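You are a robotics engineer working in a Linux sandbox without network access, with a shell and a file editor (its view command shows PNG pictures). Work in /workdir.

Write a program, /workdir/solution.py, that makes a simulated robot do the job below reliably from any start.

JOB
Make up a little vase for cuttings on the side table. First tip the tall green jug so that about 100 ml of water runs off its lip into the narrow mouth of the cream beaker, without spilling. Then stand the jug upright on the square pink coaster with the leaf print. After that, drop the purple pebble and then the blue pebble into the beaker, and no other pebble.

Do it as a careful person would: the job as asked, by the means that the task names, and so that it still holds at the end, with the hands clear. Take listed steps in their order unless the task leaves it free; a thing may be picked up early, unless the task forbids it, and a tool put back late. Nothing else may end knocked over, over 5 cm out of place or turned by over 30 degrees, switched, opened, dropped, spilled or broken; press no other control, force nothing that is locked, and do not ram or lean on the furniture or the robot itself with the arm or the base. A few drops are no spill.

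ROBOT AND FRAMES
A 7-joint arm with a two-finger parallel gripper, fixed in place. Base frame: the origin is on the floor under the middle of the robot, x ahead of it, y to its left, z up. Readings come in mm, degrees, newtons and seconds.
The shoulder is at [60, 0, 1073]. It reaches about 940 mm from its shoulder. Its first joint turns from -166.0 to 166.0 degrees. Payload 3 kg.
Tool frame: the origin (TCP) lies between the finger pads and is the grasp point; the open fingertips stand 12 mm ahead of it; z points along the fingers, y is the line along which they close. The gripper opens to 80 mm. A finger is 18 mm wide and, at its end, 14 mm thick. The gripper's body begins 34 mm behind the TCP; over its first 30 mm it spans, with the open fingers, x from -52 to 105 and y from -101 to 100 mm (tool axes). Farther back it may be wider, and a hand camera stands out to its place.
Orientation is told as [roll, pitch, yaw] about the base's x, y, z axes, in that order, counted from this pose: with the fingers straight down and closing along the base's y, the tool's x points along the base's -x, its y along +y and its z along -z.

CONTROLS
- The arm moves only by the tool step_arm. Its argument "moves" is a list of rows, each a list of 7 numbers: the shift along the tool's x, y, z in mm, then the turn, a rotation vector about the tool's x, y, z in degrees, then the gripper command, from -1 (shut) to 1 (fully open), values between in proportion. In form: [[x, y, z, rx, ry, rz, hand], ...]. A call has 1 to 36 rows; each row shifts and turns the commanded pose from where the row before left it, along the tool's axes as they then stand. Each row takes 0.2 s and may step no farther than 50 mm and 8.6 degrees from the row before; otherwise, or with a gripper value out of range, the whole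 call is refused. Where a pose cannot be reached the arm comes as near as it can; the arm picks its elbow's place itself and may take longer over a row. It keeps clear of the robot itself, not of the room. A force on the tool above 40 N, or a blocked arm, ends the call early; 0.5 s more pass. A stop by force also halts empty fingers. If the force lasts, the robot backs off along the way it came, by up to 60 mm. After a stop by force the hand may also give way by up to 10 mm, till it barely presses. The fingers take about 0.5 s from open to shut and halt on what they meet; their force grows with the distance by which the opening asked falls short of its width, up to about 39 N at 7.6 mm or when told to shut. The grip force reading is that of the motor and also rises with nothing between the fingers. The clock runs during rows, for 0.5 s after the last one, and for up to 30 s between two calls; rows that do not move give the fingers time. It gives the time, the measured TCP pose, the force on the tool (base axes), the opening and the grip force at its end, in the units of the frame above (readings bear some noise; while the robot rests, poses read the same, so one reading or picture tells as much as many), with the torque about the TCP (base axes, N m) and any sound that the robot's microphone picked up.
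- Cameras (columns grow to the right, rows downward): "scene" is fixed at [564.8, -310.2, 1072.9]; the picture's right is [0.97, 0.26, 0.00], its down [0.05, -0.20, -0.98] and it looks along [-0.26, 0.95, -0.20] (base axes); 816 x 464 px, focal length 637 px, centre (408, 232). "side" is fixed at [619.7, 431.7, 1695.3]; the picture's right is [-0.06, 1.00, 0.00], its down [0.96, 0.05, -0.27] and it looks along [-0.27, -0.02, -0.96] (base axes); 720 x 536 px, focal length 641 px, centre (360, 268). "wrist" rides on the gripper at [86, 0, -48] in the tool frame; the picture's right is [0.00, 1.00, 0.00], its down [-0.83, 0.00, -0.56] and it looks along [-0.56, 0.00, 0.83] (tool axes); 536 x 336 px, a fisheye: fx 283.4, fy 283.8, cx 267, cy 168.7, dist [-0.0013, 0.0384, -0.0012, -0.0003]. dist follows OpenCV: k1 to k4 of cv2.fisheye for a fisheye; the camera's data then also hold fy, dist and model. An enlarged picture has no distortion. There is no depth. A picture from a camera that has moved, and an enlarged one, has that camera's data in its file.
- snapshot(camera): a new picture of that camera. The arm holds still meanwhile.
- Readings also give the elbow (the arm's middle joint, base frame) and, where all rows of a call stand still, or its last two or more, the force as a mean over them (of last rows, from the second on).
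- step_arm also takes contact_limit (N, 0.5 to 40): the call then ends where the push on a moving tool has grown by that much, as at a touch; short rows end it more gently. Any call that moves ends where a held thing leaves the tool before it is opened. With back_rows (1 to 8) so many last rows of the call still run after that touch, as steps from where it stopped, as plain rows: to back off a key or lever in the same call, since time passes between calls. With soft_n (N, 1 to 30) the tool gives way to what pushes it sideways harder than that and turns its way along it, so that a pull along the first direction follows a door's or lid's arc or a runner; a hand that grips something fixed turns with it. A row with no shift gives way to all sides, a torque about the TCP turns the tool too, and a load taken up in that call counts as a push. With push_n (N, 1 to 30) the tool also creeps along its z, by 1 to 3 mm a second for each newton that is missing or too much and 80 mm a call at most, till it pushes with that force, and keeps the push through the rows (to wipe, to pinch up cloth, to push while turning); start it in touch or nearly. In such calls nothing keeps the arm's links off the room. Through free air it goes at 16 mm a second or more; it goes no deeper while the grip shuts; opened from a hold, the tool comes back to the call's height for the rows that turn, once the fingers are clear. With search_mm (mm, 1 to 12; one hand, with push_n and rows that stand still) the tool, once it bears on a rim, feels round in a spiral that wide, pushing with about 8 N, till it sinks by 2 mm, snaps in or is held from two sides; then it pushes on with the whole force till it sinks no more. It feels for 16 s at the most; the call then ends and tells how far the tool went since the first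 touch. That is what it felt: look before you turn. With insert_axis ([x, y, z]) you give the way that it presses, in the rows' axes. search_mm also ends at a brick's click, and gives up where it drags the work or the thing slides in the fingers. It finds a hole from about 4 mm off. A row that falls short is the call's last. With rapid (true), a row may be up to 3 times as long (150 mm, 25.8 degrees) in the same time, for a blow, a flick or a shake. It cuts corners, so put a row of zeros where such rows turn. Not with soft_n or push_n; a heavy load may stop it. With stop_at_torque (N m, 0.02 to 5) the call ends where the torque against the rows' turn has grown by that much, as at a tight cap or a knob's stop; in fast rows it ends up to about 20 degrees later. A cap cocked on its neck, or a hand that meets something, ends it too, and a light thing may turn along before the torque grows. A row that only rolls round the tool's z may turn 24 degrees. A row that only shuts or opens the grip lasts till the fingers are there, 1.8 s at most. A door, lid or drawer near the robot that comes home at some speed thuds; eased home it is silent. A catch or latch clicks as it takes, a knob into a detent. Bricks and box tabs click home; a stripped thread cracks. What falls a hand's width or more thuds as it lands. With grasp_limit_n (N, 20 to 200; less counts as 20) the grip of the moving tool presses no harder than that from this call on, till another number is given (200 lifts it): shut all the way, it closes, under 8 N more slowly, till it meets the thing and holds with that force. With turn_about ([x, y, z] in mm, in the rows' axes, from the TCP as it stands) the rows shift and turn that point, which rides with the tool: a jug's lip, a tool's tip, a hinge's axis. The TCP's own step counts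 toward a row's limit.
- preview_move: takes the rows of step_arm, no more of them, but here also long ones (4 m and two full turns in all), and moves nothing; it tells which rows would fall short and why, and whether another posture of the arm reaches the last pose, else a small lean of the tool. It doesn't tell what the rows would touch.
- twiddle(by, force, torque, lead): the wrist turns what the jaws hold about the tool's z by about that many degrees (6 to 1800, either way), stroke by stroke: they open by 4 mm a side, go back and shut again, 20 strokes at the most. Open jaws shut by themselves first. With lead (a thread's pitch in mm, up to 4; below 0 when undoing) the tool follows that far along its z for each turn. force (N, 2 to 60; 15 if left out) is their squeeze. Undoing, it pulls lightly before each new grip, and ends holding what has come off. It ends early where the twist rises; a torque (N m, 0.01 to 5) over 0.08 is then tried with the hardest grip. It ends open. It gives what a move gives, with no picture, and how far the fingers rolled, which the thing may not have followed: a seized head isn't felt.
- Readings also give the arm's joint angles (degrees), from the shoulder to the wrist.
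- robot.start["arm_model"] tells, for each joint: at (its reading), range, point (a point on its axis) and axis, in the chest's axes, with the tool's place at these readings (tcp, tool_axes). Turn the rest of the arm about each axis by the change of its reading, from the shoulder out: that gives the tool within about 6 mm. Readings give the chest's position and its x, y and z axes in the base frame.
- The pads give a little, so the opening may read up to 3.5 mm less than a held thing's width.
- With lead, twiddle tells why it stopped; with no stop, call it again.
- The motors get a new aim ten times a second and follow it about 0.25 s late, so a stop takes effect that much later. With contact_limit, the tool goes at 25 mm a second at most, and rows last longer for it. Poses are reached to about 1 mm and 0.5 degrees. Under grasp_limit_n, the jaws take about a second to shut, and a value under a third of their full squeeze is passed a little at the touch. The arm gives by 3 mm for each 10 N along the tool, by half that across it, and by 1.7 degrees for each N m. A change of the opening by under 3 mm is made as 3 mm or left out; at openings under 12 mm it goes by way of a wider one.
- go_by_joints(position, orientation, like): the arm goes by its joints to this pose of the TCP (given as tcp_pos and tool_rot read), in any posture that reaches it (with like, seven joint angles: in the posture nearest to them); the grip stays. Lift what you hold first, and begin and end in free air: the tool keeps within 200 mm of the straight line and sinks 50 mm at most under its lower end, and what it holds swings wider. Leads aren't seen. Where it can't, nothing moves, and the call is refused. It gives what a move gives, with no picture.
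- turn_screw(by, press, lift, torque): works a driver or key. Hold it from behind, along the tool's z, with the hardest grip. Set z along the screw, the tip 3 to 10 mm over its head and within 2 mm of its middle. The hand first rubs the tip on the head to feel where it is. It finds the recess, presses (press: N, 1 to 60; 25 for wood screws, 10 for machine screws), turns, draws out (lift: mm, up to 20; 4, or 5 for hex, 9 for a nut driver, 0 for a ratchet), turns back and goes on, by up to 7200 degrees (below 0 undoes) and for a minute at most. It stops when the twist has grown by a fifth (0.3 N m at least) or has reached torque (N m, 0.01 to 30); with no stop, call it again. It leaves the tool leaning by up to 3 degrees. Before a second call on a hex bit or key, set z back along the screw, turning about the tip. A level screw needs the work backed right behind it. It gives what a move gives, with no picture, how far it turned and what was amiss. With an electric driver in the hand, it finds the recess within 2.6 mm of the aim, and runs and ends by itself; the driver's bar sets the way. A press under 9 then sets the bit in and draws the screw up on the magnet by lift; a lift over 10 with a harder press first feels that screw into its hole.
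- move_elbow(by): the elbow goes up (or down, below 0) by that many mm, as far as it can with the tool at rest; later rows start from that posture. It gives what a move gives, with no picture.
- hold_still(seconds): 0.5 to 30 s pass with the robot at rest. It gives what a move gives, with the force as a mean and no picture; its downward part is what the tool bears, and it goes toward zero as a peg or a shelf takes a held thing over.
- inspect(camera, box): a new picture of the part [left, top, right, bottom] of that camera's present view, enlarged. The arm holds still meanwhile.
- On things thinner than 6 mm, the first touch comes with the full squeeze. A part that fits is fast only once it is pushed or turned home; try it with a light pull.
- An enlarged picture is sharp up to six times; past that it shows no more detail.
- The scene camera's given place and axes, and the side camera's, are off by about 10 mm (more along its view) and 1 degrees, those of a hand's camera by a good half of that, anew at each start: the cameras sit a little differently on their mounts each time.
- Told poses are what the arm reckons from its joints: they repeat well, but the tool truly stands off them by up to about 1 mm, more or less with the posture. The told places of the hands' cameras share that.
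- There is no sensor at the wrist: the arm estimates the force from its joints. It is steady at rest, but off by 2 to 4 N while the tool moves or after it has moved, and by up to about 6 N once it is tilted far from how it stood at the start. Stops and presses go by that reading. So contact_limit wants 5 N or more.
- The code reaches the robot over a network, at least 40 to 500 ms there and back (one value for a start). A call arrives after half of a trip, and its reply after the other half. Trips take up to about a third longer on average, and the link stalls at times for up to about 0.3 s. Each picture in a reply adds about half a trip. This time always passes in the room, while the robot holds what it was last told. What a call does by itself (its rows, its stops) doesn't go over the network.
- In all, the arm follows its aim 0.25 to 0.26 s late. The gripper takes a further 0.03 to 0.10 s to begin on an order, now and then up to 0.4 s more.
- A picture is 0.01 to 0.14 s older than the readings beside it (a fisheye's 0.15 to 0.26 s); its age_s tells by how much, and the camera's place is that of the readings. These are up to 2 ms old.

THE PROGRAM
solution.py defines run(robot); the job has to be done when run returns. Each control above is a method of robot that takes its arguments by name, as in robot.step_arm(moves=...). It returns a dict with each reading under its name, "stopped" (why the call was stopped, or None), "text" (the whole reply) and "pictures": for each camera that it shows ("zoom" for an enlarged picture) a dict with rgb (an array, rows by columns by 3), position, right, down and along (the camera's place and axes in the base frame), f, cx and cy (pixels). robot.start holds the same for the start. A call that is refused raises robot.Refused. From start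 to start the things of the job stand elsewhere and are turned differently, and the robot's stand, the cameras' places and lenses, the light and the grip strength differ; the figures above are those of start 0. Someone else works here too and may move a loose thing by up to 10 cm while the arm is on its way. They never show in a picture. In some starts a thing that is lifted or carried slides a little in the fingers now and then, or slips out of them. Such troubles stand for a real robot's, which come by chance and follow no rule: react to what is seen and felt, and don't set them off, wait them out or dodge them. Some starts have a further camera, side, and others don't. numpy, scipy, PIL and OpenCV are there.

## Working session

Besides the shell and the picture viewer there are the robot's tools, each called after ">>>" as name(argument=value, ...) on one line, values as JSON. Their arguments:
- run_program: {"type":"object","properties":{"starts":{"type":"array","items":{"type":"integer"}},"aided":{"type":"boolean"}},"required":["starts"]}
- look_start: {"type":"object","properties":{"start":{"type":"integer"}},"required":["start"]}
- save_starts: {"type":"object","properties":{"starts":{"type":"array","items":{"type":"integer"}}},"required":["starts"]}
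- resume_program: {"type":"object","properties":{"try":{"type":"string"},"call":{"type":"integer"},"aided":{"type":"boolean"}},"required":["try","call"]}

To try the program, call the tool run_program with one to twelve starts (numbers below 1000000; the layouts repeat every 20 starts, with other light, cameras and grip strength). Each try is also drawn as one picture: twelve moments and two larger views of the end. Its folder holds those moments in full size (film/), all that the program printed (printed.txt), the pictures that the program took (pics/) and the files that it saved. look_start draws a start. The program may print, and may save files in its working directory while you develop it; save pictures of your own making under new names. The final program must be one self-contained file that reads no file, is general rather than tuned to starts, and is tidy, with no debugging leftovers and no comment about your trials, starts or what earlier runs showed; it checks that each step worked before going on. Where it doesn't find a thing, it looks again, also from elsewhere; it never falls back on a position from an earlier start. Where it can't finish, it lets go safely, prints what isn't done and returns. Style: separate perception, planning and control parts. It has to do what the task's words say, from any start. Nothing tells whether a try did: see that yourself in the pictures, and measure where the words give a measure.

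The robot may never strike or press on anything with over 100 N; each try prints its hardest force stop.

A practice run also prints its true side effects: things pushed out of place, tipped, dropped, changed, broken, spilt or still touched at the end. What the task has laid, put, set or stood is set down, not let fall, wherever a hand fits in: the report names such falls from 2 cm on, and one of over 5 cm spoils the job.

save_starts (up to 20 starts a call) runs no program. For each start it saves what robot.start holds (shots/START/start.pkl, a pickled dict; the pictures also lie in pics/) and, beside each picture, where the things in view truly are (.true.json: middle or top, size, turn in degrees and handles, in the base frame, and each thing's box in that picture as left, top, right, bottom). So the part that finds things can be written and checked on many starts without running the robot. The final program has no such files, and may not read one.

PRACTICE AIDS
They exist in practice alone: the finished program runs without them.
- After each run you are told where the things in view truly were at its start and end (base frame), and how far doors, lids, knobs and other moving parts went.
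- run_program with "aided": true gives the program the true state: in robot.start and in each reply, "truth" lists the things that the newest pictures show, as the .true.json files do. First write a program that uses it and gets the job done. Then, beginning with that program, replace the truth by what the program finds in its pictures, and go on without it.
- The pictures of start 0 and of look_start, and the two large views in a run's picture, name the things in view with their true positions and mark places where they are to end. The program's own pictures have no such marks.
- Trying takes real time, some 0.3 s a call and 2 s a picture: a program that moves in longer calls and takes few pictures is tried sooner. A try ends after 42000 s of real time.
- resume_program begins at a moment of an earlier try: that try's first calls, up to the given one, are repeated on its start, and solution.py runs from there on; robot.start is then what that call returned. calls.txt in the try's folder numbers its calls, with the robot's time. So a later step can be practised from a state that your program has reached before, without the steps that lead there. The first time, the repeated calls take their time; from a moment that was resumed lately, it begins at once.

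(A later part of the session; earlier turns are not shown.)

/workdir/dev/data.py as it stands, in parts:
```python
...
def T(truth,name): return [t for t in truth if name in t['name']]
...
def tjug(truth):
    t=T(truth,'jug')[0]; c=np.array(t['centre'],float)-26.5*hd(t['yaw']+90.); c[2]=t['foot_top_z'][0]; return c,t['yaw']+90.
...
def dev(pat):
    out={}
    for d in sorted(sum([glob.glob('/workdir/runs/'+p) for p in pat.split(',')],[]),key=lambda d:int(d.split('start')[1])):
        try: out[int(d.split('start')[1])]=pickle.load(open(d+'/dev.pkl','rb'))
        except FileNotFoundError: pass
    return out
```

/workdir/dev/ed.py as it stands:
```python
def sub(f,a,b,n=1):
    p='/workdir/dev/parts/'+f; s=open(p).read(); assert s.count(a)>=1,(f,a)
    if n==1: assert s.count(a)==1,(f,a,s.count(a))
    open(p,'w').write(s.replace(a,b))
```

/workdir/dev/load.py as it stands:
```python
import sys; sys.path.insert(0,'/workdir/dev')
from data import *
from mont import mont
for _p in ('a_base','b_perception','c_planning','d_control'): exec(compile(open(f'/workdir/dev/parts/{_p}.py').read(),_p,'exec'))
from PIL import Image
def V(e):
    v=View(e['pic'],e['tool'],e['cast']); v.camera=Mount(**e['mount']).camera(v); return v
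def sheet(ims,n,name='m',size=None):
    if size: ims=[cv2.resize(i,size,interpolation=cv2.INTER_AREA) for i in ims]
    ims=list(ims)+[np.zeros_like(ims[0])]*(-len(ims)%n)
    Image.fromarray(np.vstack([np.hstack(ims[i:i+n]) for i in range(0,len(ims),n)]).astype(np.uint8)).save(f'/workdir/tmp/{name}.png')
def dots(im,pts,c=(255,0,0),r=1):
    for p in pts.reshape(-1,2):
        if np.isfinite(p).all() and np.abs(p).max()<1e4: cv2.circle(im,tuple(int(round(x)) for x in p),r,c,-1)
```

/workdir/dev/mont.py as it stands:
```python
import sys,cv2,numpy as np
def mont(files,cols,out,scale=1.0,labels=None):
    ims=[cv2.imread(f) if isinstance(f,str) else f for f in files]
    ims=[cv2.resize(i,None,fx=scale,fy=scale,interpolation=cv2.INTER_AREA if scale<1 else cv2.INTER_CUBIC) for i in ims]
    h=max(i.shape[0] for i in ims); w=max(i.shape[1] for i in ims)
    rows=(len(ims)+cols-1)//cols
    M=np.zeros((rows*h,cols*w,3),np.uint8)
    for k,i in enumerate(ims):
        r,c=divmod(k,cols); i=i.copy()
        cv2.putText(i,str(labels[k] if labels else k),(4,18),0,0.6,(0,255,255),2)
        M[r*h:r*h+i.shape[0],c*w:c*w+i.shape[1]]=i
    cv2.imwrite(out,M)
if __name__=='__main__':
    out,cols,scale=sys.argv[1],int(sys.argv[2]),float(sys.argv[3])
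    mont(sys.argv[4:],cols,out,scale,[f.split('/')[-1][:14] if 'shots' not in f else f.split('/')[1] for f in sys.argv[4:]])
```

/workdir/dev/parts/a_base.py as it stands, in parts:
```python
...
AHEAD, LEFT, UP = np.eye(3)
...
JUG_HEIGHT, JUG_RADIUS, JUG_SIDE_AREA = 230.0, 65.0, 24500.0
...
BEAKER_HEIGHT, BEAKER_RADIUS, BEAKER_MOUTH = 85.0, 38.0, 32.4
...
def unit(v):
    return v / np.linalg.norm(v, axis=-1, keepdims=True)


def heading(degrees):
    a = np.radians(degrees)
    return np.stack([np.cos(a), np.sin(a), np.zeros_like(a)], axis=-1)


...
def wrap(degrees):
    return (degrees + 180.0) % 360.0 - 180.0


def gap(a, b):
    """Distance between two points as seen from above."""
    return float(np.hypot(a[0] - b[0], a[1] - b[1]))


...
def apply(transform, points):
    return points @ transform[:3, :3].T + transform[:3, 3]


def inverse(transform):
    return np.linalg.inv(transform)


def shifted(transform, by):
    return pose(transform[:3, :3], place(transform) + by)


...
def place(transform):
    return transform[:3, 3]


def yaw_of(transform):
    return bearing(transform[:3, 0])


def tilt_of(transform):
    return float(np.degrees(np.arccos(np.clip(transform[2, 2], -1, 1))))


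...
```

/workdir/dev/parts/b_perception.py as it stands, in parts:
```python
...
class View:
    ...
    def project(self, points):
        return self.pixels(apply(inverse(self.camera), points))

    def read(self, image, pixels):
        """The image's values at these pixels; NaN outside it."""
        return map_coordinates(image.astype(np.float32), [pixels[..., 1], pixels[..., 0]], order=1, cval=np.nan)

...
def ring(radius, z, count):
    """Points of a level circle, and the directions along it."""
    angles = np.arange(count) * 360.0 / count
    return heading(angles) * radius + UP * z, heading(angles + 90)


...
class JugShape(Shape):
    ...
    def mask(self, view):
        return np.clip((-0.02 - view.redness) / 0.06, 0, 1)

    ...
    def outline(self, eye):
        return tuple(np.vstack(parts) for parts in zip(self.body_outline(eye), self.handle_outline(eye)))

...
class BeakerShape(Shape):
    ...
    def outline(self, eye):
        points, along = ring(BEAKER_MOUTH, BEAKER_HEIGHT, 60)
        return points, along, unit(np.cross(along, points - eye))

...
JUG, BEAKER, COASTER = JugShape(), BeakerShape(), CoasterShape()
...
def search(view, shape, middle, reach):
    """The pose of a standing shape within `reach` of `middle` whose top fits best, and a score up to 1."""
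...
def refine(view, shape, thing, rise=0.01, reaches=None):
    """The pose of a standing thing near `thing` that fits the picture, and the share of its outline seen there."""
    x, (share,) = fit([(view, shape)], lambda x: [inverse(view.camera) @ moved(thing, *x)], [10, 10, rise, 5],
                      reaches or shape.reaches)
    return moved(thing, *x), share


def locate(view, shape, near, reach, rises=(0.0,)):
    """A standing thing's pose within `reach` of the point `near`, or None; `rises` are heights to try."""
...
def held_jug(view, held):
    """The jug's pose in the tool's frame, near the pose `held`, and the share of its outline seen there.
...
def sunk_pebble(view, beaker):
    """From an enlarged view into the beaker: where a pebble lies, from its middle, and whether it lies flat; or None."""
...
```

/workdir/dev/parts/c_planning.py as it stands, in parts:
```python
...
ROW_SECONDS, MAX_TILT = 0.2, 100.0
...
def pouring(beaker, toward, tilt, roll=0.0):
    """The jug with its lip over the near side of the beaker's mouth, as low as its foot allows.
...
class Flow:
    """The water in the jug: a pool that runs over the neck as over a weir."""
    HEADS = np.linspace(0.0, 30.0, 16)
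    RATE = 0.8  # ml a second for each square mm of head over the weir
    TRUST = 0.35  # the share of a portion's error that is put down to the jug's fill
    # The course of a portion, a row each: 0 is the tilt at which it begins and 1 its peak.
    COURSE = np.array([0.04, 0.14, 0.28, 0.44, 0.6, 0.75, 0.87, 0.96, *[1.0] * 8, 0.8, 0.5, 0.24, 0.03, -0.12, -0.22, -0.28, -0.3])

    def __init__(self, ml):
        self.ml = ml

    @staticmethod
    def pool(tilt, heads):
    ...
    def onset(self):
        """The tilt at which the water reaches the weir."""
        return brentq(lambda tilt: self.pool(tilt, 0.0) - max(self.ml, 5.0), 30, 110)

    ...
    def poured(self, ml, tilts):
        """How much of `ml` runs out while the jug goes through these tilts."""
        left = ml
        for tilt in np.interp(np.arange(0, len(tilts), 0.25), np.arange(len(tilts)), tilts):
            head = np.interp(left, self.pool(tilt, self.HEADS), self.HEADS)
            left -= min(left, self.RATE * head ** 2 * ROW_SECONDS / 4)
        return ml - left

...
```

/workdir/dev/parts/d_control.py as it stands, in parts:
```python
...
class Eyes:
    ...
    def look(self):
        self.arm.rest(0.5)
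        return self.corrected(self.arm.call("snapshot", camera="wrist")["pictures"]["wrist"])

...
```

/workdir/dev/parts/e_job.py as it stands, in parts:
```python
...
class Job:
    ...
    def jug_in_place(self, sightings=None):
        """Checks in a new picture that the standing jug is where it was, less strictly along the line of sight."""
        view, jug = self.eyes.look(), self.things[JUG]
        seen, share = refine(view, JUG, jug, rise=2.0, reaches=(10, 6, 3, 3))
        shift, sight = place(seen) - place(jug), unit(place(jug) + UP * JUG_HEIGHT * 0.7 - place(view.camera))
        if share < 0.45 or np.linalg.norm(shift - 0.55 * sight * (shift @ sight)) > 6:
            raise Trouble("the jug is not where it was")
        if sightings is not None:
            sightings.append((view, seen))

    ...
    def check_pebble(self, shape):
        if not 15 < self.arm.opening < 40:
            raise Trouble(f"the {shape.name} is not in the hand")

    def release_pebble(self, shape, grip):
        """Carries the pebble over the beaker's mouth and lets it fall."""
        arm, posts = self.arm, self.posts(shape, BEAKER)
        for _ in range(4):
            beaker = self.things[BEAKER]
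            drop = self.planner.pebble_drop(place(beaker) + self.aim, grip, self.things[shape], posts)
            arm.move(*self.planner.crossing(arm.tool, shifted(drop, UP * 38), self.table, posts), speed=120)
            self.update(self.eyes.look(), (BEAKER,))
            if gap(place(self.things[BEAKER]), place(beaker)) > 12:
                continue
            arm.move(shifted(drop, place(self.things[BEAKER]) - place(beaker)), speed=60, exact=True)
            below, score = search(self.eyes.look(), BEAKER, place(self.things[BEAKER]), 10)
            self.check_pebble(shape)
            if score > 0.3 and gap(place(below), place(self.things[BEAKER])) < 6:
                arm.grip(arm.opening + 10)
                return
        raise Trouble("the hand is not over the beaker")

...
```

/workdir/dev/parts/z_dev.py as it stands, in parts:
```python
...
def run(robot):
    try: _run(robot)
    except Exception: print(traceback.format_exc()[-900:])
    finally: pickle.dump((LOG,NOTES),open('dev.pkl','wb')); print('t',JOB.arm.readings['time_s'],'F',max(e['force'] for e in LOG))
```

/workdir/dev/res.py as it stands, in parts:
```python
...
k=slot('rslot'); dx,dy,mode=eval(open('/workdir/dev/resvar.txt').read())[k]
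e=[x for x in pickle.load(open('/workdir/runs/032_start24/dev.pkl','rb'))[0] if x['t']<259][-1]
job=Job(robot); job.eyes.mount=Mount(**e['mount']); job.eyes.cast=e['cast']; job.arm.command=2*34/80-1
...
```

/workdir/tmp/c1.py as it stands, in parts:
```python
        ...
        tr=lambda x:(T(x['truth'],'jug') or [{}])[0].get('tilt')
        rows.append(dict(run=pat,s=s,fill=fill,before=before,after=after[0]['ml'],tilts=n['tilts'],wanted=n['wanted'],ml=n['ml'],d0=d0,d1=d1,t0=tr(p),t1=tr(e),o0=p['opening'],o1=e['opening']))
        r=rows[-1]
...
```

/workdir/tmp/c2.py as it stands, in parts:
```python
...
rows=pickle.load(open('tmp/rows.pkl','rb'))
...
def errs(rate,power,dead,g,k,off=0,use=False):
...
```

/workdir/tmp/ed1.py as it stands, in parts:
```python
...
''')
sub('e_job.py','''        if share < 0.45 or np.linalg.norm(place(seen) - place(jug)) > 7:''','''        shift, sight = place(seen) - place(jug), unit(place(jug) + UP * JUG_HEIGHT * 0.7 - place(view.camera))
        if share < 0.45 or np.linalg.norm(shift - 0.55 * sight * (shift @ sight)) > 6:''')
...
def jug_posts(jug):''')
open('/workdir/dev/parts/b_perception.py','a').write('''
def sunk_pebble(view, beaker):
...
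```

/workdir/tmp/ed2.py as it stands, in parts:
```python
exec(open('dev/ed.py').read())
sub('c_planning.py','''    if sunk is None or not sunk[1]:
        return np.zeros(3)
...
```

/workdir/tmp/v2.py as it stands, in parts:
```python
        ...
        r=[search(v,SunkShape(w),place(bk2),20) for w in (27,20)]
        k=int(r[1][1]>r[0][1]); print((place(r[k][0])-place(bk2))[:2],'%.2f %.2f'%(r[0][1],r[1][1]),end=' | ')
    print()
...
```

>>> run_program(starts=[40,43,44,45,47,48,49,51,53,56,57,58], aided=true)

```text
start 40: the program ran to its end; ended at 225 s after 154 calls; force stops 0; side effects: none; picture: runs/054_start40/film.png
truly, at the start (base frame, mm): enamel jug middle [512.0, 413.0, 805.0], turned 135.0 degrees; stoneware beaker middle [415.0, 521.0, 732.0], turned 84.0 degrees; printed coaster middle [647.0, 566.0, 692.0], turned -70.0 degrees; polished pebble middle [340.0, 421.0, 699.0], turned -94.0 degrees; polished pebble middle [286.0, 482.0, 699.0], turned 102.0 degrees
truly, at the end (base frame, mm): enamel jug middle [634.0, 544.0, 810.0], turned 148.0 degrees; stoneware beaker middle [415.0, 521.0, 732.0], turned 84.0 degrees; printed coaster middle [647.0, 566.0, 692.0], turned -70.0 degrees; polished pebble middle [411.0, 502.0, 711.0], turned 48.0 degrees; polished pebble middle [424.0, 527.0, 703.0], turned 119.0 degrees; polished pebble middle [460.0, 672.0, 699.0], turned -135.0 degrees; side table middle [489.0, 517.0, 347.0], turned -135.0 degrees
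fill 262 [13.12  0.13 31.16  0.06] z 688.3 ['pi', 'cr', 'gr', 'pu', 'bl', 'gr']
lvl 0 12.6 0.01; pour 262 72 81.4 89.7; lvl 76 32.0 0.14; pour 187 24 84.2 89.6; lvl 103 39.6 0.15; The beaker holds about 103 ml.
stand [ 0.94  0.33 88.  ]
sunk [([-2, -18, 20], 121)] [0. 0.]; sunk  ; The job is done.
t 225.1 F 33.6

start 43: the program ran to its end; ended at 244 s after 167 calls; force stops 0; side effects: none; picture: runs/054_start43/film.png
truly, at the start (base frame, mm): enamel jug middle [693.0, -5.0, 805.0], turned 90.0 degrees; stoneware beaker middle [743.0, 200.0, 732.0], turned -44.0 degrees; printed coaster middle [887.0, 135.0, 692.0], turned -87.0 degrees; polished pebble middle [649.0, 95.0, 699.0], turned -22.0 degrees; polished pebble middle [640.0, 220.0, 699.0], turned 23.0 degrees
truly, at the end (base frame, mm): enamel jug middle [863.0, 125.0, 810.0], turned 114.0 degrees; stoneware beaker middle [743.0, 200.0, 732.0], turned -44.0 degrees; printed coaster middle [887.0, 135.0, 692.0], turned -87.0 degrees; polished pebble middle [730.0, 196.0, 703.0], turned -51.0 degrees; polished pebble middle [746.0, 215.0, 710.0], turned -15.0 degrees; polished pebble middle [840.0, 215.0, 699.0], turned -180.0 degrees; side table middle [750.0, 85.0, 347.0], turned -180.0 degrees
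truly, parts that move: clip tuner button slides from 0 (shut) to 3 (open) mm: -0 at the start, -0 to -0 on the way, -0 at the end
fill 227 [ 8.78  0.1  23.81  0.06] z 690.0 ['pi', 'cr', 'gr', 'pu', 'bl', 'gr']
lvl 0 19.5 0.01; pour 227 72 82.9 91.3; lvl 88 35.3 0.14; pour 144 12 86.3 90.8; lvl 103 39.6 0.14; The beaker holds about 103 ml.
stand [ 0.93  0.44 20.  ]
STOP drop_pebble/release_pebble/move/follow/drive 183.6 stopped in row 1: the held thing left the tool; the commanded pose is now the measured one
trouble@ drop_pebble/release_pebble/move/follow/drive 184 stopped in row 1: the held thing left the tool; the commanded pose is 
sunk [([-1, 2, 13], 168)] [2. 4.]; sunk  ; The job is done.
t 244.4 F 22.4

start 44: the program ran to its end; ended at 267 s after 178 calls; force stops 0; side effects: none; picture: runs/054_start44/film.png
truly, at the start (base frame, mm): enamel jug middle [468.0, 284.0, 805.0], turned -41.0 degrees; stoneware beaker middle [413.0, 498.0, 732.0], turned -135.0 degrees; printed coaster middle [595.0, 467.0, 692.0], turned 24.0 degrees; polished pebble middle [393.0, 406.0, 699.0], turned 7.0 degrees; polished pebble middle [266.0, 361.0, 699.0], turned 39.0 degrees
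truly, at the end (base frame, mm): enamel jug middle [586.0, 443.0, 810.0], turned 161.0 degrees; stoneware beaker middle [413.0, 498.0, 732.0], turned -135.0 degrees; printed coaster middle [595.0, 467.0, 692.0], turned 24.0 degrees; polished pebble middle [407.0, 497.0, 703.0], turned 59.0 degrees; polished pebble middle [397.0, 507.0, 719.0], turned 50.0 degrees; polished pebble middle [438.0, 580.0, 699.0], turned -135.0 degrees; side table middle [467.0, 424.0, 347.0], turned -135.0 degrees
fill 269 [11.25  0.04 29.87  0.07] z 688.8 ['pi', 'cr', 'gr', 'pu', 'bl', 'gr']
lvl 0 37.1 0.01; pour 269 72 81.1 89.3; lvl 82 33.6 0.15; pour 191 18 84.9 89.9; lvl 115 43.1 0.14; The beaker holds about 115 ml.
stand [0.84 1.41 4.  ]
trouble@ drop_pebble/take_pebble/pebble_in_place 199 the purple pebble is not where it was
sunk [([-6, -1, 13], 0)] [-6. -1.]; sunk  ; The job is done.
t 267.0 F 37.4

start 45: the program ran to its end; ended at 238 s after 154 calls; force stops 0; side effects: none; picture: runs/054_start45/film.png
truly, at the start (base frame, mm): enamel jug middle [461.0, 220.0, 805.0], turned 135.0 degrees; stoneware beaker middle [358.0, 421.0, 732.0], turned -144.0 degrees; printed coaster middle [597.0, 334.0, 692.0], turned 132.0 degrees; polished pebble middle [417.0, 359.0, 699.0], turned -55.0 degrees; polished pebble middle [276.0, 284.0, 699.0], turned 47.0 degrees; polished pebble middle [409.0, 479.0, 699.0], turned -135.0 degrees
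truly, at the end (base frame, mm): enamel jug middle [584.0, 310.0, 810.0], turned 152.0 degrees; stoneware beaker middle [358.0, 421.0, 732.0], turned -144.0 degrees; printed coaster middle [597.0, 334.0, 692.0], turned 132.0 degrees; polished pebble middle [347.0, 410.0, 706.0], turned -52.0 degrees; polished pebble middle [368.0, 432.0, 707.0], turned -137.0 degrees; polished pebble middle [409.0, 479.0, 699.0], turned -135.0 degrees
fill 221 [ 9.86  0.12 24.44  0.07] z 689.7 ['pi', 'cr', 'gr', 'pu', 'bl', 'gr']
lvl 0 35.8 0.00; pour 221 72 83.4 91.8; lvl 85 34.4 0.15; pour 139 15 86.6 91.4; lvl 104 40.0 0.15; The beaker holds about 104 ml.
stand [0.76 1.36 0.  ]
sunk [([-12, -9, 16], 122)] [0. 0.]; sunk  ; The job is done.
t 237.6 F 24.4

start 47: the program ran to its end; ended at 253 s after 168 calls; force stops 0; side effects: none; picture: runs/054_start47/film.png
truly, at the start (base frame, mm): enamel jug middle [469.0, 195.0, 805.0], turned -52.0 degrees; stoneware beaker middle [322.0, 418.0, 732.0], turned 36.0 degrees; printed coaster middle [537.0, 401.0, 692.0], turned -101.0 degrees; polished pebble middle [276.0, 241.0, 699.0], turned 160.0 degrees; polished pebble middle [325.0, 291.0, 699.0], turned -14.0 degrees
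truly, at the end (base frame, mm): enamel jug middle [521.0, 379.0, 810.0], turned 144.0 degrees; stoneware beaker middle [322.0, 418.0, 732.0], turned 36.0 degrees; printed coaster middle [537.0, 401.0, 692.0], turned -101.0 degrees; polished pebble middle [315.0, 435.0, 709.0], turned -150.0 degrees; polished pebble middle [314.0, 409.0, 708.0], turned 19.0 degrees; polished pebble middle [392.0, 463.0, 699.0], turned -135.0 degrees
fill 212 [ 9.59  0.12 23.43  0.1 ] z 689.9 ['pi', 'gr', 'cr', 'pu', 'bl', 'gr']
lvl 0 17.1 0.00; pour 212 72 82.4 90.9; lvl 37 20.8 0.19; pour 167 63 85.0 93.1; lvl 96 37.5 0.15; The beaker holds about 96 ml.
stand [0.76 0.37 0.  ]
sunk [([-12, 14, 21], 94)] [0. 0.]; sunk  ; The job is done.
t 253.3 F 24.4

start 48: the program ran to its end; ended at 228 s after 154 calls; force stops 0; side effects: none; picture: runs/054_start48/film.png
truly, at the start (base frame, mm): enamel jug middle [644.0, 404.0, 805.0], turned 135.0 degrees; stoneware beaker middle [475.0, 543.0, 732.0], turned -115.0 degrees; printed coaster middle [739.0, 534.0, 692.0], turned 142.0 degrees; polished pebble middle [577.0, 478.0, 699.0], turned -65.0 degrees; polished pebble middle [484.0, 400.0, 699.0], turned -2.0 degrees
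truly, at the end (base frame, mm): enamel jug middle [725.0, 514.0, 810.0], turned 141.0 degrees; stoneware beaker middle [475.0, 543.0, 732.0], turned -115.0 degrees; printed coaster middle [739.0, 534.0, 692.0], turned 142.0 degrees; polished pebble middle [485.0, 552.0, 707.0], turned -26.0 degrees; polished pebble middle [465.0, 533.0, 707.0], turned -67.0 degrees; polished pebble middle [593.0, 663.0, 699.0], turned -135.0 degrees
fill 251 [11.51  0.09 28.58  0.06] z 690.0 ['gr', 'pi', 'cr', 'pu', 'bl', 'gr']
lvl 0 37.7 0.01; pour 251 72 82.1 90.4; lvl 76 32.1 0.15; pour 174 24 85.5 90.9; lvl 108 41.1 0.15; The beaker holds about 108 ml.
stand [  0.82   2.73 172.  ]
sunk [([11, 9, 18], 65)] [8. 7.]; sunk  ; The job is done.
t 227.9 F 40.6

start 49: the program ran to its end; ended at 235 s after 157 calls; force stops 0; side effects: none; picture: runs/054_start49/film.png
truly, at the start (base frame, mm): enamel jug middle [594.0, 282.0, 805.0], turned 135.0 degrees; stoneware beaker middle [471.0, 505.0, 732.0], turned -134.0 degrees; printed coaster middle [667.0, 480.0, 692.0], turned 153.0 degrees; polished pebble middle [503.0, 341.0, 699.0], turned -124.0 degrees; polished pebble middle [378.0, 388.0, 699.0], turned 22.0 degrees
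truly, at the end (base frame, mm): enamel jug middle [656.0, 456.0, 810.0], turned 158.0 degrees; stoneware beaker middle [471.0, 505.0, 732.0], turned -134.0 degrees; printed coaster middle [667.0, 480.0, 692.0], turned 153.0 degrees; polished pebble middle [468.0, 505.0, 703.0], turned -115.0 degrees; polished pebble middle [458.0, 515.0, 719.0], turned 65.0 degrees; polished pebble middle [542.0, 542.0, 699.0], turned -135.0 degrees; side table middle [570.0, 386.0, 347.0], turned -135.0 degrees
truly, parts that move: high e string tuning peg turns from -180 (shut) to 180 (open) degrees: 0 at the start, 0 to 0 on the way, 0 at the end
fill 211 [ 9.53  0.08 23.22  0.08] z 690.4 ['pi', 'gr', 'cr', 'pu', 'bl', 'gr']
lvl 0 29.4 0.00; pour 211 72 83.6 92.0; lvl 55 26.0 0.19; pour 147 45 86.3 93.3; lvl 103 39.5 0.15; The beaker holds about 103 ml.
stand [0.79 1.31 0.  ]
sunk [([-3, 0, 13], 0)] [-4.  0.]; sunk  ; The job is done.
t 235.4 F 37.7

start 51: the program ran to its end; ended at 276 s after 178 calls; force stops 0; side effects: none; picture: runs/054_start51/film.png
truly, at the start (base frame, mm): enamel jug middle [511.0, 386.0, 805.0], turned -131.0 degrees; stoneware beaker middle [399.0, 522.0, 732.0], turned -167.0 degrees; printed coaster middle [618.0, 570.0, 692.0], turned -70.0 degrees; polished pebble middle [478.0, 580.0, 699.0], turned -137.0 degrees; polished pebble middle [310.0, 435.0, 699.0], turned 71.0 degrees
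truly, at the end (base frame, mm): enamel jug middle [611.0, 545.0, 810.0], turned 165.0 degrees; stoneware beaker middle [399.0, 522.0, 732.0], turned -167.0 degrees; printed coaster middle [618.0, 570.0, 692.0], turned -70.0 degrees; polished pebble middle [399.0, 522.0, 703.0], turned -129.0 degrees; polished pebble middle [384.0, 514.0, 719.0], turned 82.0 degrees; polished pebble middle [451.0, 662.0, 699.0], turned -135.0 degrees; side table middle [479.0, 507.0, 347.0], turned -135.0 degrees
truly, parts that move: radiator valve turns from 0 (shut) to 270 (open) degrees: 0 at the start, 0 to 0 on the way, 0 at the end
fill 243 [10.23  0.08 26.66  0.08] z 689.5 ['pi', 'cr', 'gr', 'pu', 'bl', 'gr']
lvl 0 21.4 0.01; pour 243 72 82.2 90.5; lvl 72 30.8 0.15; pour 171 28 85.5 91.2; lvl 106 40.5 0.15; The beaker holds about 106 ml.
stand [ 0.88  1.08 60.  ]
sunk [([0, 0, 13], 0)] [-0. -0.]; trouble@ drop_pebble/take_pebble/pebble_in_place 242 the blue pebble is not where it was
sunk  ; The job is done.
t 276.4 F 34.2

start 53: the program ran to its end; ended at 106 s after 93 calls; force stops 0; side effects: none; picture: runs/054_start53/film.png
truly, at the start (base frame, mm): enamel jug middle [674.0, 271.0, 805.0], turned -40.0 degrees; stoneware beaker middle [496.0, 408.0, 732.0], turned -67.0 degrees; printed coaster middle [731.0, 529.0, 692.0], turned 141.0 degrees; polished pebble middle [530.0, 289.0, 699.0], turned -83.0 degrees; polished pebble middle [595.0, 396.0, 699.0], turned -140.0 degrees
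truly, at the end (base frame, mm): enamel jug middle [674.0, 271.0, 805.0], turned -40.0 degrees; stoneware beaker middle [496.0, 408.0, 732.0], turned -67.0 degrees; printed coaster middle [731.0, 529.0, 692.0], turned 141.0 degrees; polished pebble middle [530.0, 289.0, 699.0], turned -83.0 degrees; polished pebble middle [595.0, 396.0, 699.0], turned -140.0 degrees; side table middle [644.0, 416.0, 347.0], turned -135.0 degrees; polished pebble middle [616.0, 572.0, 699.0], turned -135.0 degrees
fill 223 [10.39  0.09 25.12  0.08] z 689.5 ['pi', 'gr', 'cr', 'pu', 'bl', 'gr']
trouble@ take_jug/turn_jug/jug_in_place 46 the jug is not where it was
trouble@ take_jug/turn_jug/jug_in_place 58 the jug is not where it was
trouble@ take_jug/turn_jug/jug_in_place 69 the jug is not where it was
trouble@ take_jug/turn_jug/jug_in_place 80 the jug is not where it was
trouble@ take_jug/turn_jug/jug_in_place 92 the jug is not where it was
trouble@ take_jug/turn_jug/jug_in_place 103 the jug is not where it was
trouble@ take_jug 106 the jug could not be taken: the jug is not where it was
Stopped, because the jug could not be taken: the jug is not where it was. Not done: take the jug; pour about 100 ml into the beaker; stand the jug on the coaster; drop the purple pebble into the beaker; drop the blue pebble into the beaker.
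t 106.4 F 0.2

start 56: the program ran to its end; ended at 354 s after 246 calls; force stops 0; side effects: none; picture: runs/054_start56/film.png
truly, at the start (base frame, mm): enamel jug middle [600.0, 268.0, 805.0], turned -28.0 degrees; stoneware beaker middle [475.0, 475.0, 732.0], turned -136.0 degrees; printed coaster middle [731.0, 480.0, 692.0], turned -179.0 degrees; polished pebble middle [573.0, 422.0, 699.0], turned 61.0 degrees; polished pebble middle [368.0, 397.0, 699.0], turned -68.0 degrees
truly, at the end (base frame, mm): enamel jug middle [715.0, 460.0, 810.0], turned 140.0 degrees; stoneware beaker middle [475.0, 475.0, 732.0], turned -136.0 degrees; printed coaster middle [731.0, 480.0, 692.0], turned -179.0 degrees; polished pebble middle [474.0, 473.0, 703.0], turned 69.0 degrees; polished pebble middle [463.0, 486.0, 717.0], turned -109.0 degrees; polished pebble middle [568.0, 569.0, 699.0], turned -135.0 degrees
fill 260 [12.06  0.09 29.93  0.09] z 688.9 ['pi', 'cr', 'gr', 'pu', 'bl', 'gr']
lvl 0 11.1 0.00; pour 260 72 81.2 89.5; lvl 86 34.8 0.16; pour 181 14 84.9 89.5; lvl 112 42.0 0.16; The beaker holds about 112 ml.
stand [ 0.78  1.31 32.  ]
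trouble@ drop_pebble/release_pebble 234 the hand is not over the beaker
trouble@ drop_pebble/release_pebble 284 the hand is not over the beaker
sunk [([-1, -2, 13], 0)] [-0. -2.]; sunk  ; The job is done.
t 354.4 F 34.7

start 57: the program ran to its end; ended at 234 s after 154 calls; force stops 0; side effects: none; picture: runs/054_start57/film.png
truly, at the start (base frame, mm): enamel jug middle [533.0, 363.0, 805.0], turned 135.0 degrees; stoneware beaker middle [383.0, 545.0, 733.0], turned 52.0 degrees; printed coaster middle [660.0, 494.0, 693.0], turned 90.0 degrees; polished pebble middle [385.0, 427.0, 699.0], turned -26.0 degrees; polished pebble middle [438.0, 452.0, 700.0], turned -58.0 degrees; polished pebble middle [481.0, 622.0, 700.0], turned -135.0 degrees
truly, at the end (base frame, mm): enamel jug middle [643.0, 472.0, 810.0], turned 144.0 degrees; stoneware beaker middle [383.0, 545.0, 733.0], turned 52.0 degrees; printed coaster middle [660.0, 494.0, 692.0], turned 89.0 degrees; polished pebble middle [379.0, 544.0, 703.0], turned -21.0 degrees; polished pebble middle [385.0, 562.0, 714.0], turned -12.0 degrees; polished pebble middle [481.0, 622.0, 700.0], turned -135.0 degrees
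fill 232 [10.08  0.09 25.59  0.05] z 689.5 ['pi', 'gr', 'cr', 'pu', 'bl', 'gr']
lvl 0 27.4 0.01; pour 232 72 82.9 91.2; lvl 75 31.8 0.13; pour 156 25 85.5 91.0; lvl 97 37.9 0.13; The beaker holds about 97 ml.
stand [ 0.9   0.66 48.  ]
sunk [([-3, 0, 14], 0)] [-2.  1.]; sunk  ; The job is done.
t 234.2 F 28.4

start 58: the program ran to its end; ended at 289 s after 178 calls; force stops 0; side effects: none; picture: runs/054_start58/film.png
truly, at the start (base frame, mm): enamel jug middle [509.0, 330.0, 805.0], turned -133.0 degrees; stoneware beaker middle [464.0, 509.0, 732.0], turned -50.0 degrees; printed coaster middle [614.0, 504.0, 692.0], turned 42.0 degrees; polished pebble middle [363.0, 403.0, 699.0], turned -172.0 degrees; polished pebble middle [288.0, 435.0, 699.0], turned -94.0 degrees
truly, at the end (base frame, mm): enamel jug middle [606.0, 478.0, 810.0], turned 162.0 degrees; stoneware beaker middle [464.0, 509.0, 732.0], turned -50.0 degrees; printed coaster middle [614.0, 504.0, 692.0], turned 42.0 degrees; polished pebble middle [454.0, 508.0, 703.0], turned 47.0 degrees; polished pebble middle [479.0, 507.0, 707.0], turned -100.0 degrees; polished pebble middle [477.0, 619.0, 699.0], turned -135.0 degrees; side table middle [505.0, 463.0, 347.0], turned -135.0 degrees
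fill 269 [12.12  0.12 30.74  0.07] z 689.7 ['pi', 'cr', 'gr', 'pu', 'bl', 'gr']
lvl 0 36.5 0.00; pour 269 72 80.9 89.2; lvl 89 35.6 0.15; pour 188 11 84.7 89.1; lvl 112 42.3 0.14; The beaker holds about 112 ml.
stand [ 0.92  1.17 16.  ]
sunk [([-6, -3, 13], 0)] [-6. -3.]; trouble@ drop_pebble/take_pebble/pebble_in_place 252 the blue pebble is not where it was
sunk  ; The job is done.
t 288.6 F 25.7
```

```bash
cd /workdir; cat > tmp/f2.py <<'EOF'
exec(open('dev/load.py').read())
D=dev('054*'); ims=[]
for s,(L,N) in D.items():
  out=[]
  for i,e in enumerate(L):
    if 'jug_in_place' in e['tag']:
        v=V(e); jug=e['things']['green jug']; seen,share=refine(v,JUG,jug,rise=2.0,reaches=(10,6,3,3))
        shift, sight = place(seen) - place(jug), unit(place(jug) + UP * JUG_HEIGHT * 0.7 - place(v.camera))
        d=np.linalg.norm(shift - 0.55 * sight * (shift @ sight))
        out.append('%s%.2f/%.1f'%('T' if 'turn' in e['tag'] else 'g',share,d))
        if s==53 and len(ims)<2 and (share<0.45 or d>6):
            im=e['pic']['rgb'].copy(); dots(im,v.project(apply(jug,JUG.outline(apply(inverse(jug),place(v.camera)))[0]))); ims.append(im); print(shift,tjug(e['truth'])[0]-place(jug))
  print(s,*out)
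for s,(L,N) in D.items():
  out=[]
  for i,e in enumerate(L):
    if e['tag'].endswith('release_pebble') and place(e['tool'])[2]<690+115:
        v=V(e); b=e['things']['cream beaker']; below,score=search(v,BEAKER,place(b),10); lean=np.degrees(np.arcsin(e['tool'][2,0]))
        out.append('%d:%.2f/%.0f'%(round(lean),score,gap(place(below),place(b))))
        if s==56 and len(ims)<4 and i%2==0:
            im=e['pic']['rgb'].copy(); dots(im,v.project(apply(b,ring(BEAKER_MOUTH,85,40)[0]))); ims.append(im)
  print(s,*out)
sheet(ims,2)
EOF
python3 tmp/f2.py
```

```text
40 g0.99/2.1 g0.95/2.3 g0.92/1.9 g0.90/0.1
43 g0.99/0.8 g0.96/0.8 g0.93/0.9 g0.75/0.2
44 T0.80/0.5 T0.64/0.7 g0.96/2.0 g0.83/1.8 g0.82/1.1 g0.77/1.7
45 g0.88/1.2 g0.89/1.1 g0.82/0.6 g0.86/0.3
47 T0.86/0.3 T0.71/0.2 g0.95/0.9 g0.86/0.7 g0.83/0.6 g0.78/0.7
48 g1.00/1.0 g0.95/1.2 g0.92/1.3 g0.89/0.6
49 g0.98/0.4 g0.94/0.4 g0.92/0.5 g0.90/0.6
51 T0.83/0.7 T0.77/0.6 g1.00/1.6 g0.91/1.4 g0.89/0.9 g0.94/0.1
[0.9 0.4 0.5] [0.1 0.8 0.5]
[0.2 0.1 0.7] [-0.3  0.7  0.5]
53 T0.51/0.9 T0.39/1.1 T0.53/0.5 T0.38/0.6 T0.55/0.4 T0.37/0.6 T0.52/0.3 T0.40/0.4 T0.55/0.6 T0.43/0.6 T0.50/0.3 T0.42/0.8
56 T0.69/0.2 T0.53/2.0 g0.99/1.8 g0.96/1.9 g0.90/1.2 g0.80/0.3
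57 g1.00/1.2 g0.94/1.0 g0.85/0.9 g0.88/0.5
58 T0.84/0.6 T0.74/0.6 g1.00/1.1 g0.94/1.0 g0.88/0.6 g0.87/0.3
40 0:0.52/2 0:0.60/2
43 0:0.48/3 -16:0.62/3
44 0:0.69/3 0:0.57/2
45 -16:0.59/0 0:0.53/3
47 0:0.64/3 0:0.70/3
48 0:0.53/2 0:0.57/3
49 0:0.51/3 0:0.56/0
51 0:0.75/3 0:0.51/4
53
56 0:0.57/11 0:0.55/11 0:0.54/11 0:0.54/13 0:0.53/8 0:0.55/12 0:0.55/12 0:0.56/12 0:0.55/2 0:0.59/2
57 0:0.53/2 -16:0.67/0
58 0:0.57/0 0:0.63/3
```

View /workdir/tmp/m.png

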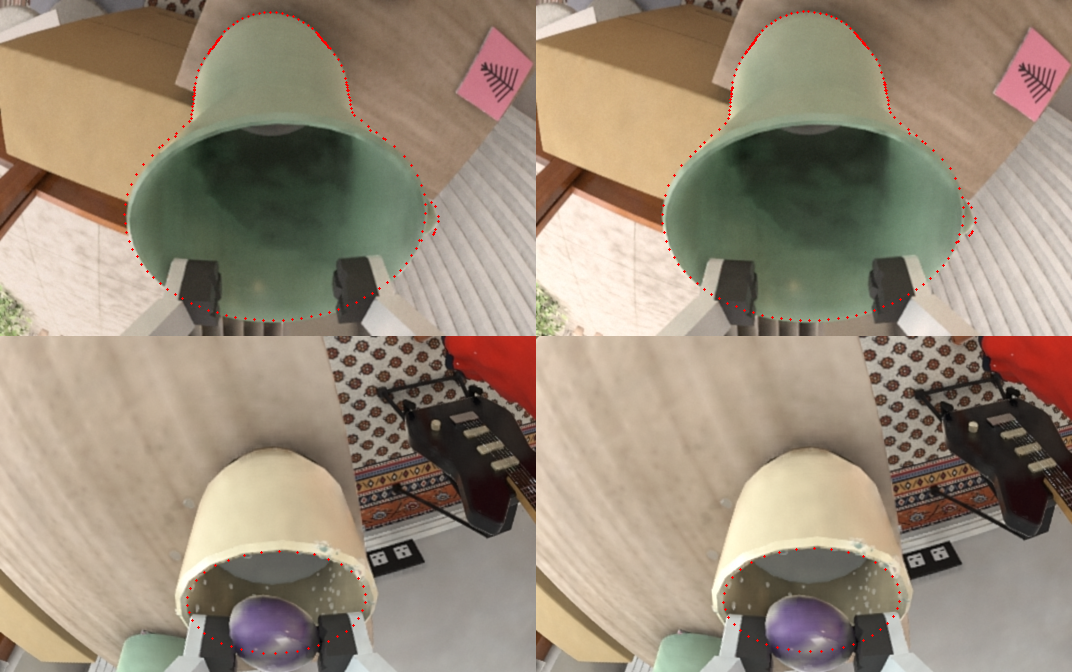

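```bash
cd /workdir; cat > tmp/f3.py <<'EOF'
exec(open('dev/load.py').read())
rng=np.random.default_rng(0)
D={**{(k,1):v for k,v in dev('054*').items()},**{(k,2):v for k,v in dev('032*').items()}}
L=D[53,1][0]; e=[x for x in L if 'jug_in_place' in x['tag']][1]; v=V(e); print('cast',np.round(e['cast'],3).tolist(),[(np.round(v.redness[r,c],2),np.round(v.blueness[r,c],2)) for r,c in ((60,220),(60,270),(60,325),(100,335),(200,150),(60,380),(80,100))])
masks={'old':lambda s,view:np.clip((-0.02-view.redness)/0.06,0,1),'wide':lambda s,view:np.clip((0.05-view.redness)/0.13,0,1)}
E=[(s,e,V(e)) for s,(L,N) in D.items() for e in L if 'jug_in_place' in e['tag']]
for name,m in masks.items():
    JugShape.mask=m; good,bad=[],[]; rng=np.random.default_rng(0)
    for s,e,v in E:
        for off in (0,rng.uniform(20,60)):
            jug=shifted(e['things']['green jug'],heading(rng.uniform(0,360))*off); seen,share=refine(v,JUG,jug,rise=2.0,reaches=(10,6,3,3))
            shift, sight = place(seen) - place(jug), unit(place(jug) + UP * JUG_HEIGHT * 0.7 - place(v.camera))
            (bad if off else good).append((share,np.linalg.norm(shift - 0.55 * sight * (shift @ sight))))
    good,bad=np.array(good),np.array(bad)
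    print(name,len(good),'good share',np.round(np.percentile(good[:,0],[0,5,25,50]),2).tolist(),'d',np.percentile(good[:,1],[50,95,100]),'bad passing',[(t,int(((bad[:,0]>t)&(bad[:,1]<6)).sum())) for t in (0.2,0.25,0.3,0.45)])
good,bad=[],[]
for s,(L,N) in D.items():
  for e in L:
    if e['tag'].endswith('release_pebble') and place(e['tool'])[2]<690+115:
        v=V(e)
        for off in (0,10,15,25,40):
            b=shifted(e['things']['cream beaker'],heading(rng.uniform(0,360))*off); seen,share=refine(v,BEAKER,b,reaches=(8,5,3))
            (bad if off else good).append((search(v,BEAKER,place(b),2)[1],share,gap(place(seen),place(b))))
good,bad=np.array(good),np.array(bad); P=lambda a,q:np.round(np.percentile(a,q,axis=0),2).T.tolist()
print('good',P(good,[0,10,50,100])); 
for k in range(4): print('bad',P(bad[k::4],[0,50,90,100]))
EOF
python3 tmp/f3.py
```

```text
cast [0.026, -0.033] [(np.float64(-0.06), np.float64(-0.13)), (np.float64(-0.05), np.float64(-0.16)), (np.float64(-0.01), np.float64(-0.16)), (np.float64(-0.01), np.float64(-0.15)), (np.float64(-0.16), np.float64(-0.21)), (np.float64(0.16), np.float64(-0.16)), (np.float64(0.14), np.float64(-0.23))]
old 152 good share [0.37, 0.51, 0.79, 0.86] d [0.7 2.6 4.9] bad passing [(0.2, 3), (0.25, 3), (0.3, 1), (0.45, 0)]
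wide 152 good share [0.6, 0.78, 0.85, 0.89] d [0.7 2.8 7.8] bad passing [(0.2, 3), (0.25, 3), (0.3, 2), (0.45, 0)]
good [[0.48, 0.5, 0.57, 0.78], [0.35, 0.38, 0.42, 0.67], [0.05, 0.37, 1.3, 2.18]]
bad [[-0.14, 0.11, 0.43, 0.56], [0.1, 0.27, 0.44, 0.65], [0.69, 5.11, 8.73, 10.02]]
bad [[-0.13, 0.12, 0.46, 0.6], [0.08, 0.16, 0.29, 0.38], [0.83, 2.65, 6.27, 13.54]]
bad [[-0.34, 0.06, 0.24, 0.41], [0.03, 0.13, 0.3, 0.43], [0.25, 2.93, 7.29, 8.9]]
bad [[-0.11, 0.07, 0.26, 0.41], [0.05, 0.15, 0.28, 0.33], [0.68, 4.37, 8.43, 16.47]]
```

```bash
cd /workdir; cat > tmp/f4.py <<'EOF'
exec(open('dev/load.py').read())
from multiprocessing import Pool
D={**{(k,1):v for k,v in dev('054*').items()},**{(k,2):v for k,v in dev('032*').items()},**{(k,3):v for k,v in dev('031*').items()}}
masks={'old':lambda s,view:np.clip((-0.02-view.redness)/0.06,0,1),'mid':lambda s,view:np.clip((0.02-view.redness)/0.10,0,1),'wide':lambda s,view:np.clip((0.05-view.redness)/0.13,0,1)}
def work(a):
    name,s=a; JugShape.mask=masks[name]; L=D[s][0]; H,F,I=[],[],[]
    for e in L:
        if e['cam']!='wrist' or not e['truth'] or not T(e['truth'],'jug'): continue
        if 'check_hold' in e['tag'] and 'withdraw' not in e['tag']:
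            h,share=held_jug(V(e),e['held']); t=T(e['truth'],'jug')[0].get('tilt') or 0
            H.append((share,abs(tilt_of(e['tool']@h)-t)))
        elif e['tag'].endswith('take_jug/find') or e['tag'].endswith('stand_jug'):
            v=V(e); c,y=tjug(e['truth']); j=locate(v,JUG,c,150)
            F.append((refine(v,JUG,j)[1],gap(place(j),c),abs(wrap(yaw_of(j)-y))) if j is not None else (0,99,99))
        elif 'jug_in_place' in e['tag']:
            v=V(e); jug=e['things']['green jug']; seen,share=refine(v,JUG,jug,rise=2.0,reaches=(10,6,3,3))
            shift, sight = place(seen) - place(jug), unit(place(jug) + UP * JUG_HEIGHT * 0.7 - place(v.camera))
            I.append((share,np.linalg.norm(shift - 0.55 * sight * (shift @ sight))))
    return H,F,I
P=lambda a,q:np.round(np.percentile(a,q,axis=0),2).T.tolist()
with Pool(4) as p:
  for name in masks:
    R=p.map(work,[(name,s) for s in D])
    for k,n in enumerate('HFI'):
        a=np.array(sum([r[k] for r in R],[])); print(name,n,len(a),P(a[:,0],[0,1,5,50]),P(a[:,1:],[50,95,99,100]))
EOF
time python3 tmp/f4.py
```

```text
old H 583 [0.62, 0.65, 0.71, 0.84] [[0.36, 1.01, 1.26, 1.85]]
old F 97 [0.73, 0.75, 0.78, 0.95] [[0.75, 1.59, 2.09, 2.14], [0.24, 0.62, 0.79, 1.05]]
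old I 206 [0.37, 0.39, 0.54, 0.88] [[0.81, 2.66, 4.78, 4.86]]
mid H 583 [0.64, 0.71, 0.76, 0.85] [[0.35, 0.98, 1.24, 1.98]]
mid F 97 [0.79, 0.83, 0.87, 0.96] [[0.74, 1.58, 2.15, 2.15], [0.24, 0.62, 0.73, 1.03]]
mid I 206 [0.6, 0.66, 0.72, 0.89] [[0.8, 2.77, 4.45, 5.63]]
wide H 583 [0.64, 0.7, 0.77, 0.85] [[0.36, 0.97, 1.23, 1.99]]
wide F 97 [0.77, 0.81, 0.9, 0.95] [[0.74, 1.57, 2.14, 2.15], [0.25, 0.62, 0.71, 1.03]]
wide I 206 [0.6, 0.64, 0.75, 0.89] [[0.8, 2.8, 4.43, 7.77]]
real	2m51.186s
user	3m49.026s
sys	0m51.845s
```

```bash
cd /workdir; python3 tmp/c1.py '031*' '032*' '054*' | tail -22 | cut -c1-75 | grep -c . ; cat > tmp/c3.py <<'EOF'
exec(open('tmp/c2.py').read().split('for g in (0,0.3')[0])
for r in rows:
    if int(r['run'][:3])>=54:
        r['before']+=7*(r['before']>0); r['after']+=7; sag=r['d1']
        i=r['tilts']; r['d1']=r['sag']; r['tilts']=i-r['sag']
def show(*a,**k):
    f,l=errs(*a,**k); w=np.array([r['wanted'] for run in runs for r in run[1:]])
    print(np.round(a,2).tolist(),'first %.1f+-%.1f later %.1f+-%.1f small %.1f+-%.1f'%(f.mean(),f.std(),l.mean(),l.std(),l[w<22].mean(),l[w<22].std()),'054:',np.round(l[-11:]).astype(int))
show(0.8,2,0,0.35,1,0)
for pw in (1.5,1.75,2):
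  r=least_squares(lambda x:np.hstack([errs(np.exp(x[0]),pw,0,x[1],x[2],x[3])[0]*0.4,errs(np.exp(x[0]),pw,0,x[1],x[2],x[3])[1],[3*(x[2]-1),x[3]/5]]),[0.5,0.4,1,1],diff_step=0.03,x_scale=[.3,.3,.3,10]); x=r.x
  show(np.exp(x[0]),pw,0,x[1],x[2],x[3])
show(2.2,1.5,0,0.35,1,0)
EOF
python3 - <<'EOF'
import re
s=open('/workdir/tmp/c1.py').read()
s=s.replace("rows.append(dict(run=pat,","sag=n['tilts'][0]-tilt_of(pouring(e['things']['cream beaker'],0,Flow(n['ml']).onset()-2.5))\n        rows.append(dict(sag=sag,run=pat,")
open('/workdir/tmp/c1.py','w').write(s)
EOF
python3 tmp/c1.py '031*' '032*' '054*' >/dev/null; python3 -c "
import pickle;print([round(r['sag'],1) for r in pickle.load(open('tmp/rows.pkl','rb')) if r['run'][:3]=='054'])"; python3 tmp/c3.py
```

```text
22
[np.float64(0.1), np.float64(-0.3), np.float64(0.1), np.float64(-0.2), np.float64(0.0), np.float64(0.6), np.float64(0.4), np.float64(-0.1), np.float64(-0.9), np.float64(-0.4), np.float64(0.4), np.float64(0.4), np.float64(0.1), np.float64(0.0), np.float64(0.1), np.float64(0.3), np.float64(-0.1), np.float64(0.1), np.float64(0.4), np.float64(-0.4), np.float64(-0.1), np.float64(0.2)]
[0.8, 2.0, 0.0, 0.35, 1.0, 0.0] first 0.2+-15.7 later 3.9+-6.0 small 5.1+-7.0 054: [ 3  3 15  4 -4  8  3  6 11 -3 12]
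[2.01, 1.5, 0.0, 0.47, 1.55, -0.78] first -0.6+-15.7 later 0.2+-5.6 small 0.0+-6.1 054: [-1 -2 10  1 -6  6  3  3  5 -6  6]
[1.1, 1.75, 0.0, 0.48, 1.5, 6.6] first -0.6+-15.7 later 0.3+-5.6 small 0.0+-6.1 054: [-1 -2 10  1 -6  6  3  3  5 -5  6]
[0.59, 2.0, 0.0, 0.49, 1.46, 13.94] first -0.6+-15.8 later 0.3+-5.6 small 0.1+-6.2 054: [-1 -2 10  0 -6  6  3  3  5 -5  6]
[2.2, 1.5, 0.0, 0.35, 1.0, 0.0] first -4.6+-15.7 later -0.4+-6.1 small 0.6+-6.9 054: [-2 -1 10  0 -7  3 -1  1  7 -8  8]
```

```bash
cd /workdir; cat > tmp/ed3.py <<'EOF'
exec(open('dev/ed.py').read())
sub('b_perception.py','np.clip((-0.02 - view.redness) / 0.06, 0, 1)','np.clip((0.02 - view.redness) / 0.1, 0, 1)')
sub('e_job.py','(shift @ sight)) > 6:','(shift @ sight)) > 8:')
sub('e_job.py','share < 0.45 or np.linalg','share < 0.4 or np.linalg')
sub('e_job.py','''            below, score = search(self.eyes.look(), BEAKER, place(self.things[BEAKER]), 10)
            self.check_pebble(shape)
            if score > 0.3 and gap(place(below), place(self.things[BEAKER])) < 6:
''','''            _, score = search(self.eyes.look(), BEAKER, place(self.things[BEAKER]), 2)
            self.check_pebble(shape)
            if score > 0.3:
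''')
sub('c_planning.py','RATE = 0.8  # ml a second for each square mm of head over the weir','RATE = 2.1  # ml a second when the water stands 1 mm over the weir')
sub('c_planning.py','TRUST = 0.35','TRUST = 0.45')
sub('c_planning.py','head ** 2 * ROW_SECONDS','head ** 1.5 * ROW_SECONDS')
EOF
python3 tmp/ed3.py; cat > tmp/v4.py <<'EOF'
exec(open('dev/load.py').read())
ims=[]
for pat in sys.argv[1:]:
  for d in sorted(glob.glob('runs/'+pat)):
    try: L,N=pickle.load(open(d+'/dev.pkl','rb'))
    except FileNotFoundError: continue
    Z=[e for e in L if e['tag'].endswith('drop_pebble/zoom')]
    if not Z or not Z[0]['truth']: continue
    e=Z[0]; v=V(e); b=np.array(T(e['truth'],'beaker')[0]['centre'],float); ins=[t for t in T(e['truth'],'pebble') if gap(t['centre'],b)<36]
    r=sunk_pebble(v,e['things']['cream beaker'])
    print(d[5:],ins and (np.array(ins[0]['centre'][:2])-b[:2],ins[0].get('tilt')),r and (r[0][:2],int(r[1])),'%.2f %.2f'%(sunk_pebble.dbg[0],sunk_pebble.dbg[1][0]))
    if pat.startswith('054'):
        im=cv2.resize(e['pic']['rgb'][60:-60,60:-60],(280,280),interpolation=cv2.INTER_AREA); cv2.putText(im,d[-2:],(5,20),0,0.7,(255,0,0),2); ims.append(im)
sheet(ims,4)
EOF
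python3 tmp/v4.py '04[7-9]*' '05[0-3]*' '054*'
```

```text
047_start24 (array([1., 4.]), 0) (array([1.5, 4.5]), 1) 0.98 0.62
048_start24 (array([15.,  6.]), 111) (array([16.,  6.]), 1) 0.98 0.44
049_start24 (array([-4., 16.]), 81) (array([-3.5, 15.5]), 0) 0.98 0.54
050_start24 (array([ 13., -10.]), 109) (array([14., -9.]), 0) 1.00 0.52
051_start24 (array([-1., -8.]), 0) (array([-0.5, -7.5]), 1) 0.98 0.56
052_start24 (array([-7., -9.]), 20) (array([-6.5, -9. ]), 1) 0.98 0.55
053_start24 (array([0., 2.]), 0) (array([0.5, 2. ]), 1) 0.98 0.56
054_start40 (array([ -3., -18.]), 121) (array([ -3.5, -20.5]), 1) 0.83 0.35
054_start43 (array([-1.,  2.]), 168) (array([2. , 4.5]), 1) 0.73 0.60
054_start44 (array([-6., -1.]), 0) (array([-6., -1.]), 1) 0.98 0.46
054_start45 (array([-12.,  -9.]), 122) (array([-12.,  -9.]), 1) 0.88 0.43
054_start47 (array([-11.,  14.]), 94) (array([-10.5,  15. ]), 0) 0.78 0.64
054_start48 (array([10.,  9.]), 65) (array([8.5, 7. ]), 1) 0.98 0.50
054_start49 (array([-3.,  0.]), 0) (array([-4.,  0.]), 1) 0.93 0.57
054_start51 (array([0., 0.]), 0) (array([-0.5, -0.5]), 1) 0.90 0.54
054_start56 (array([-1., -2.]), 0) (array([-0.5, -2. ]), 1) 0.97 0.49
054_start57 (array([-4.,  1.]), 0) (array([-2.5,  1. ]), 1) 0.98 0.39
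054_start58 (array([-6., -3.]), 0) (array([-5.5, -3. ]), 1) 0.90 0.56
```

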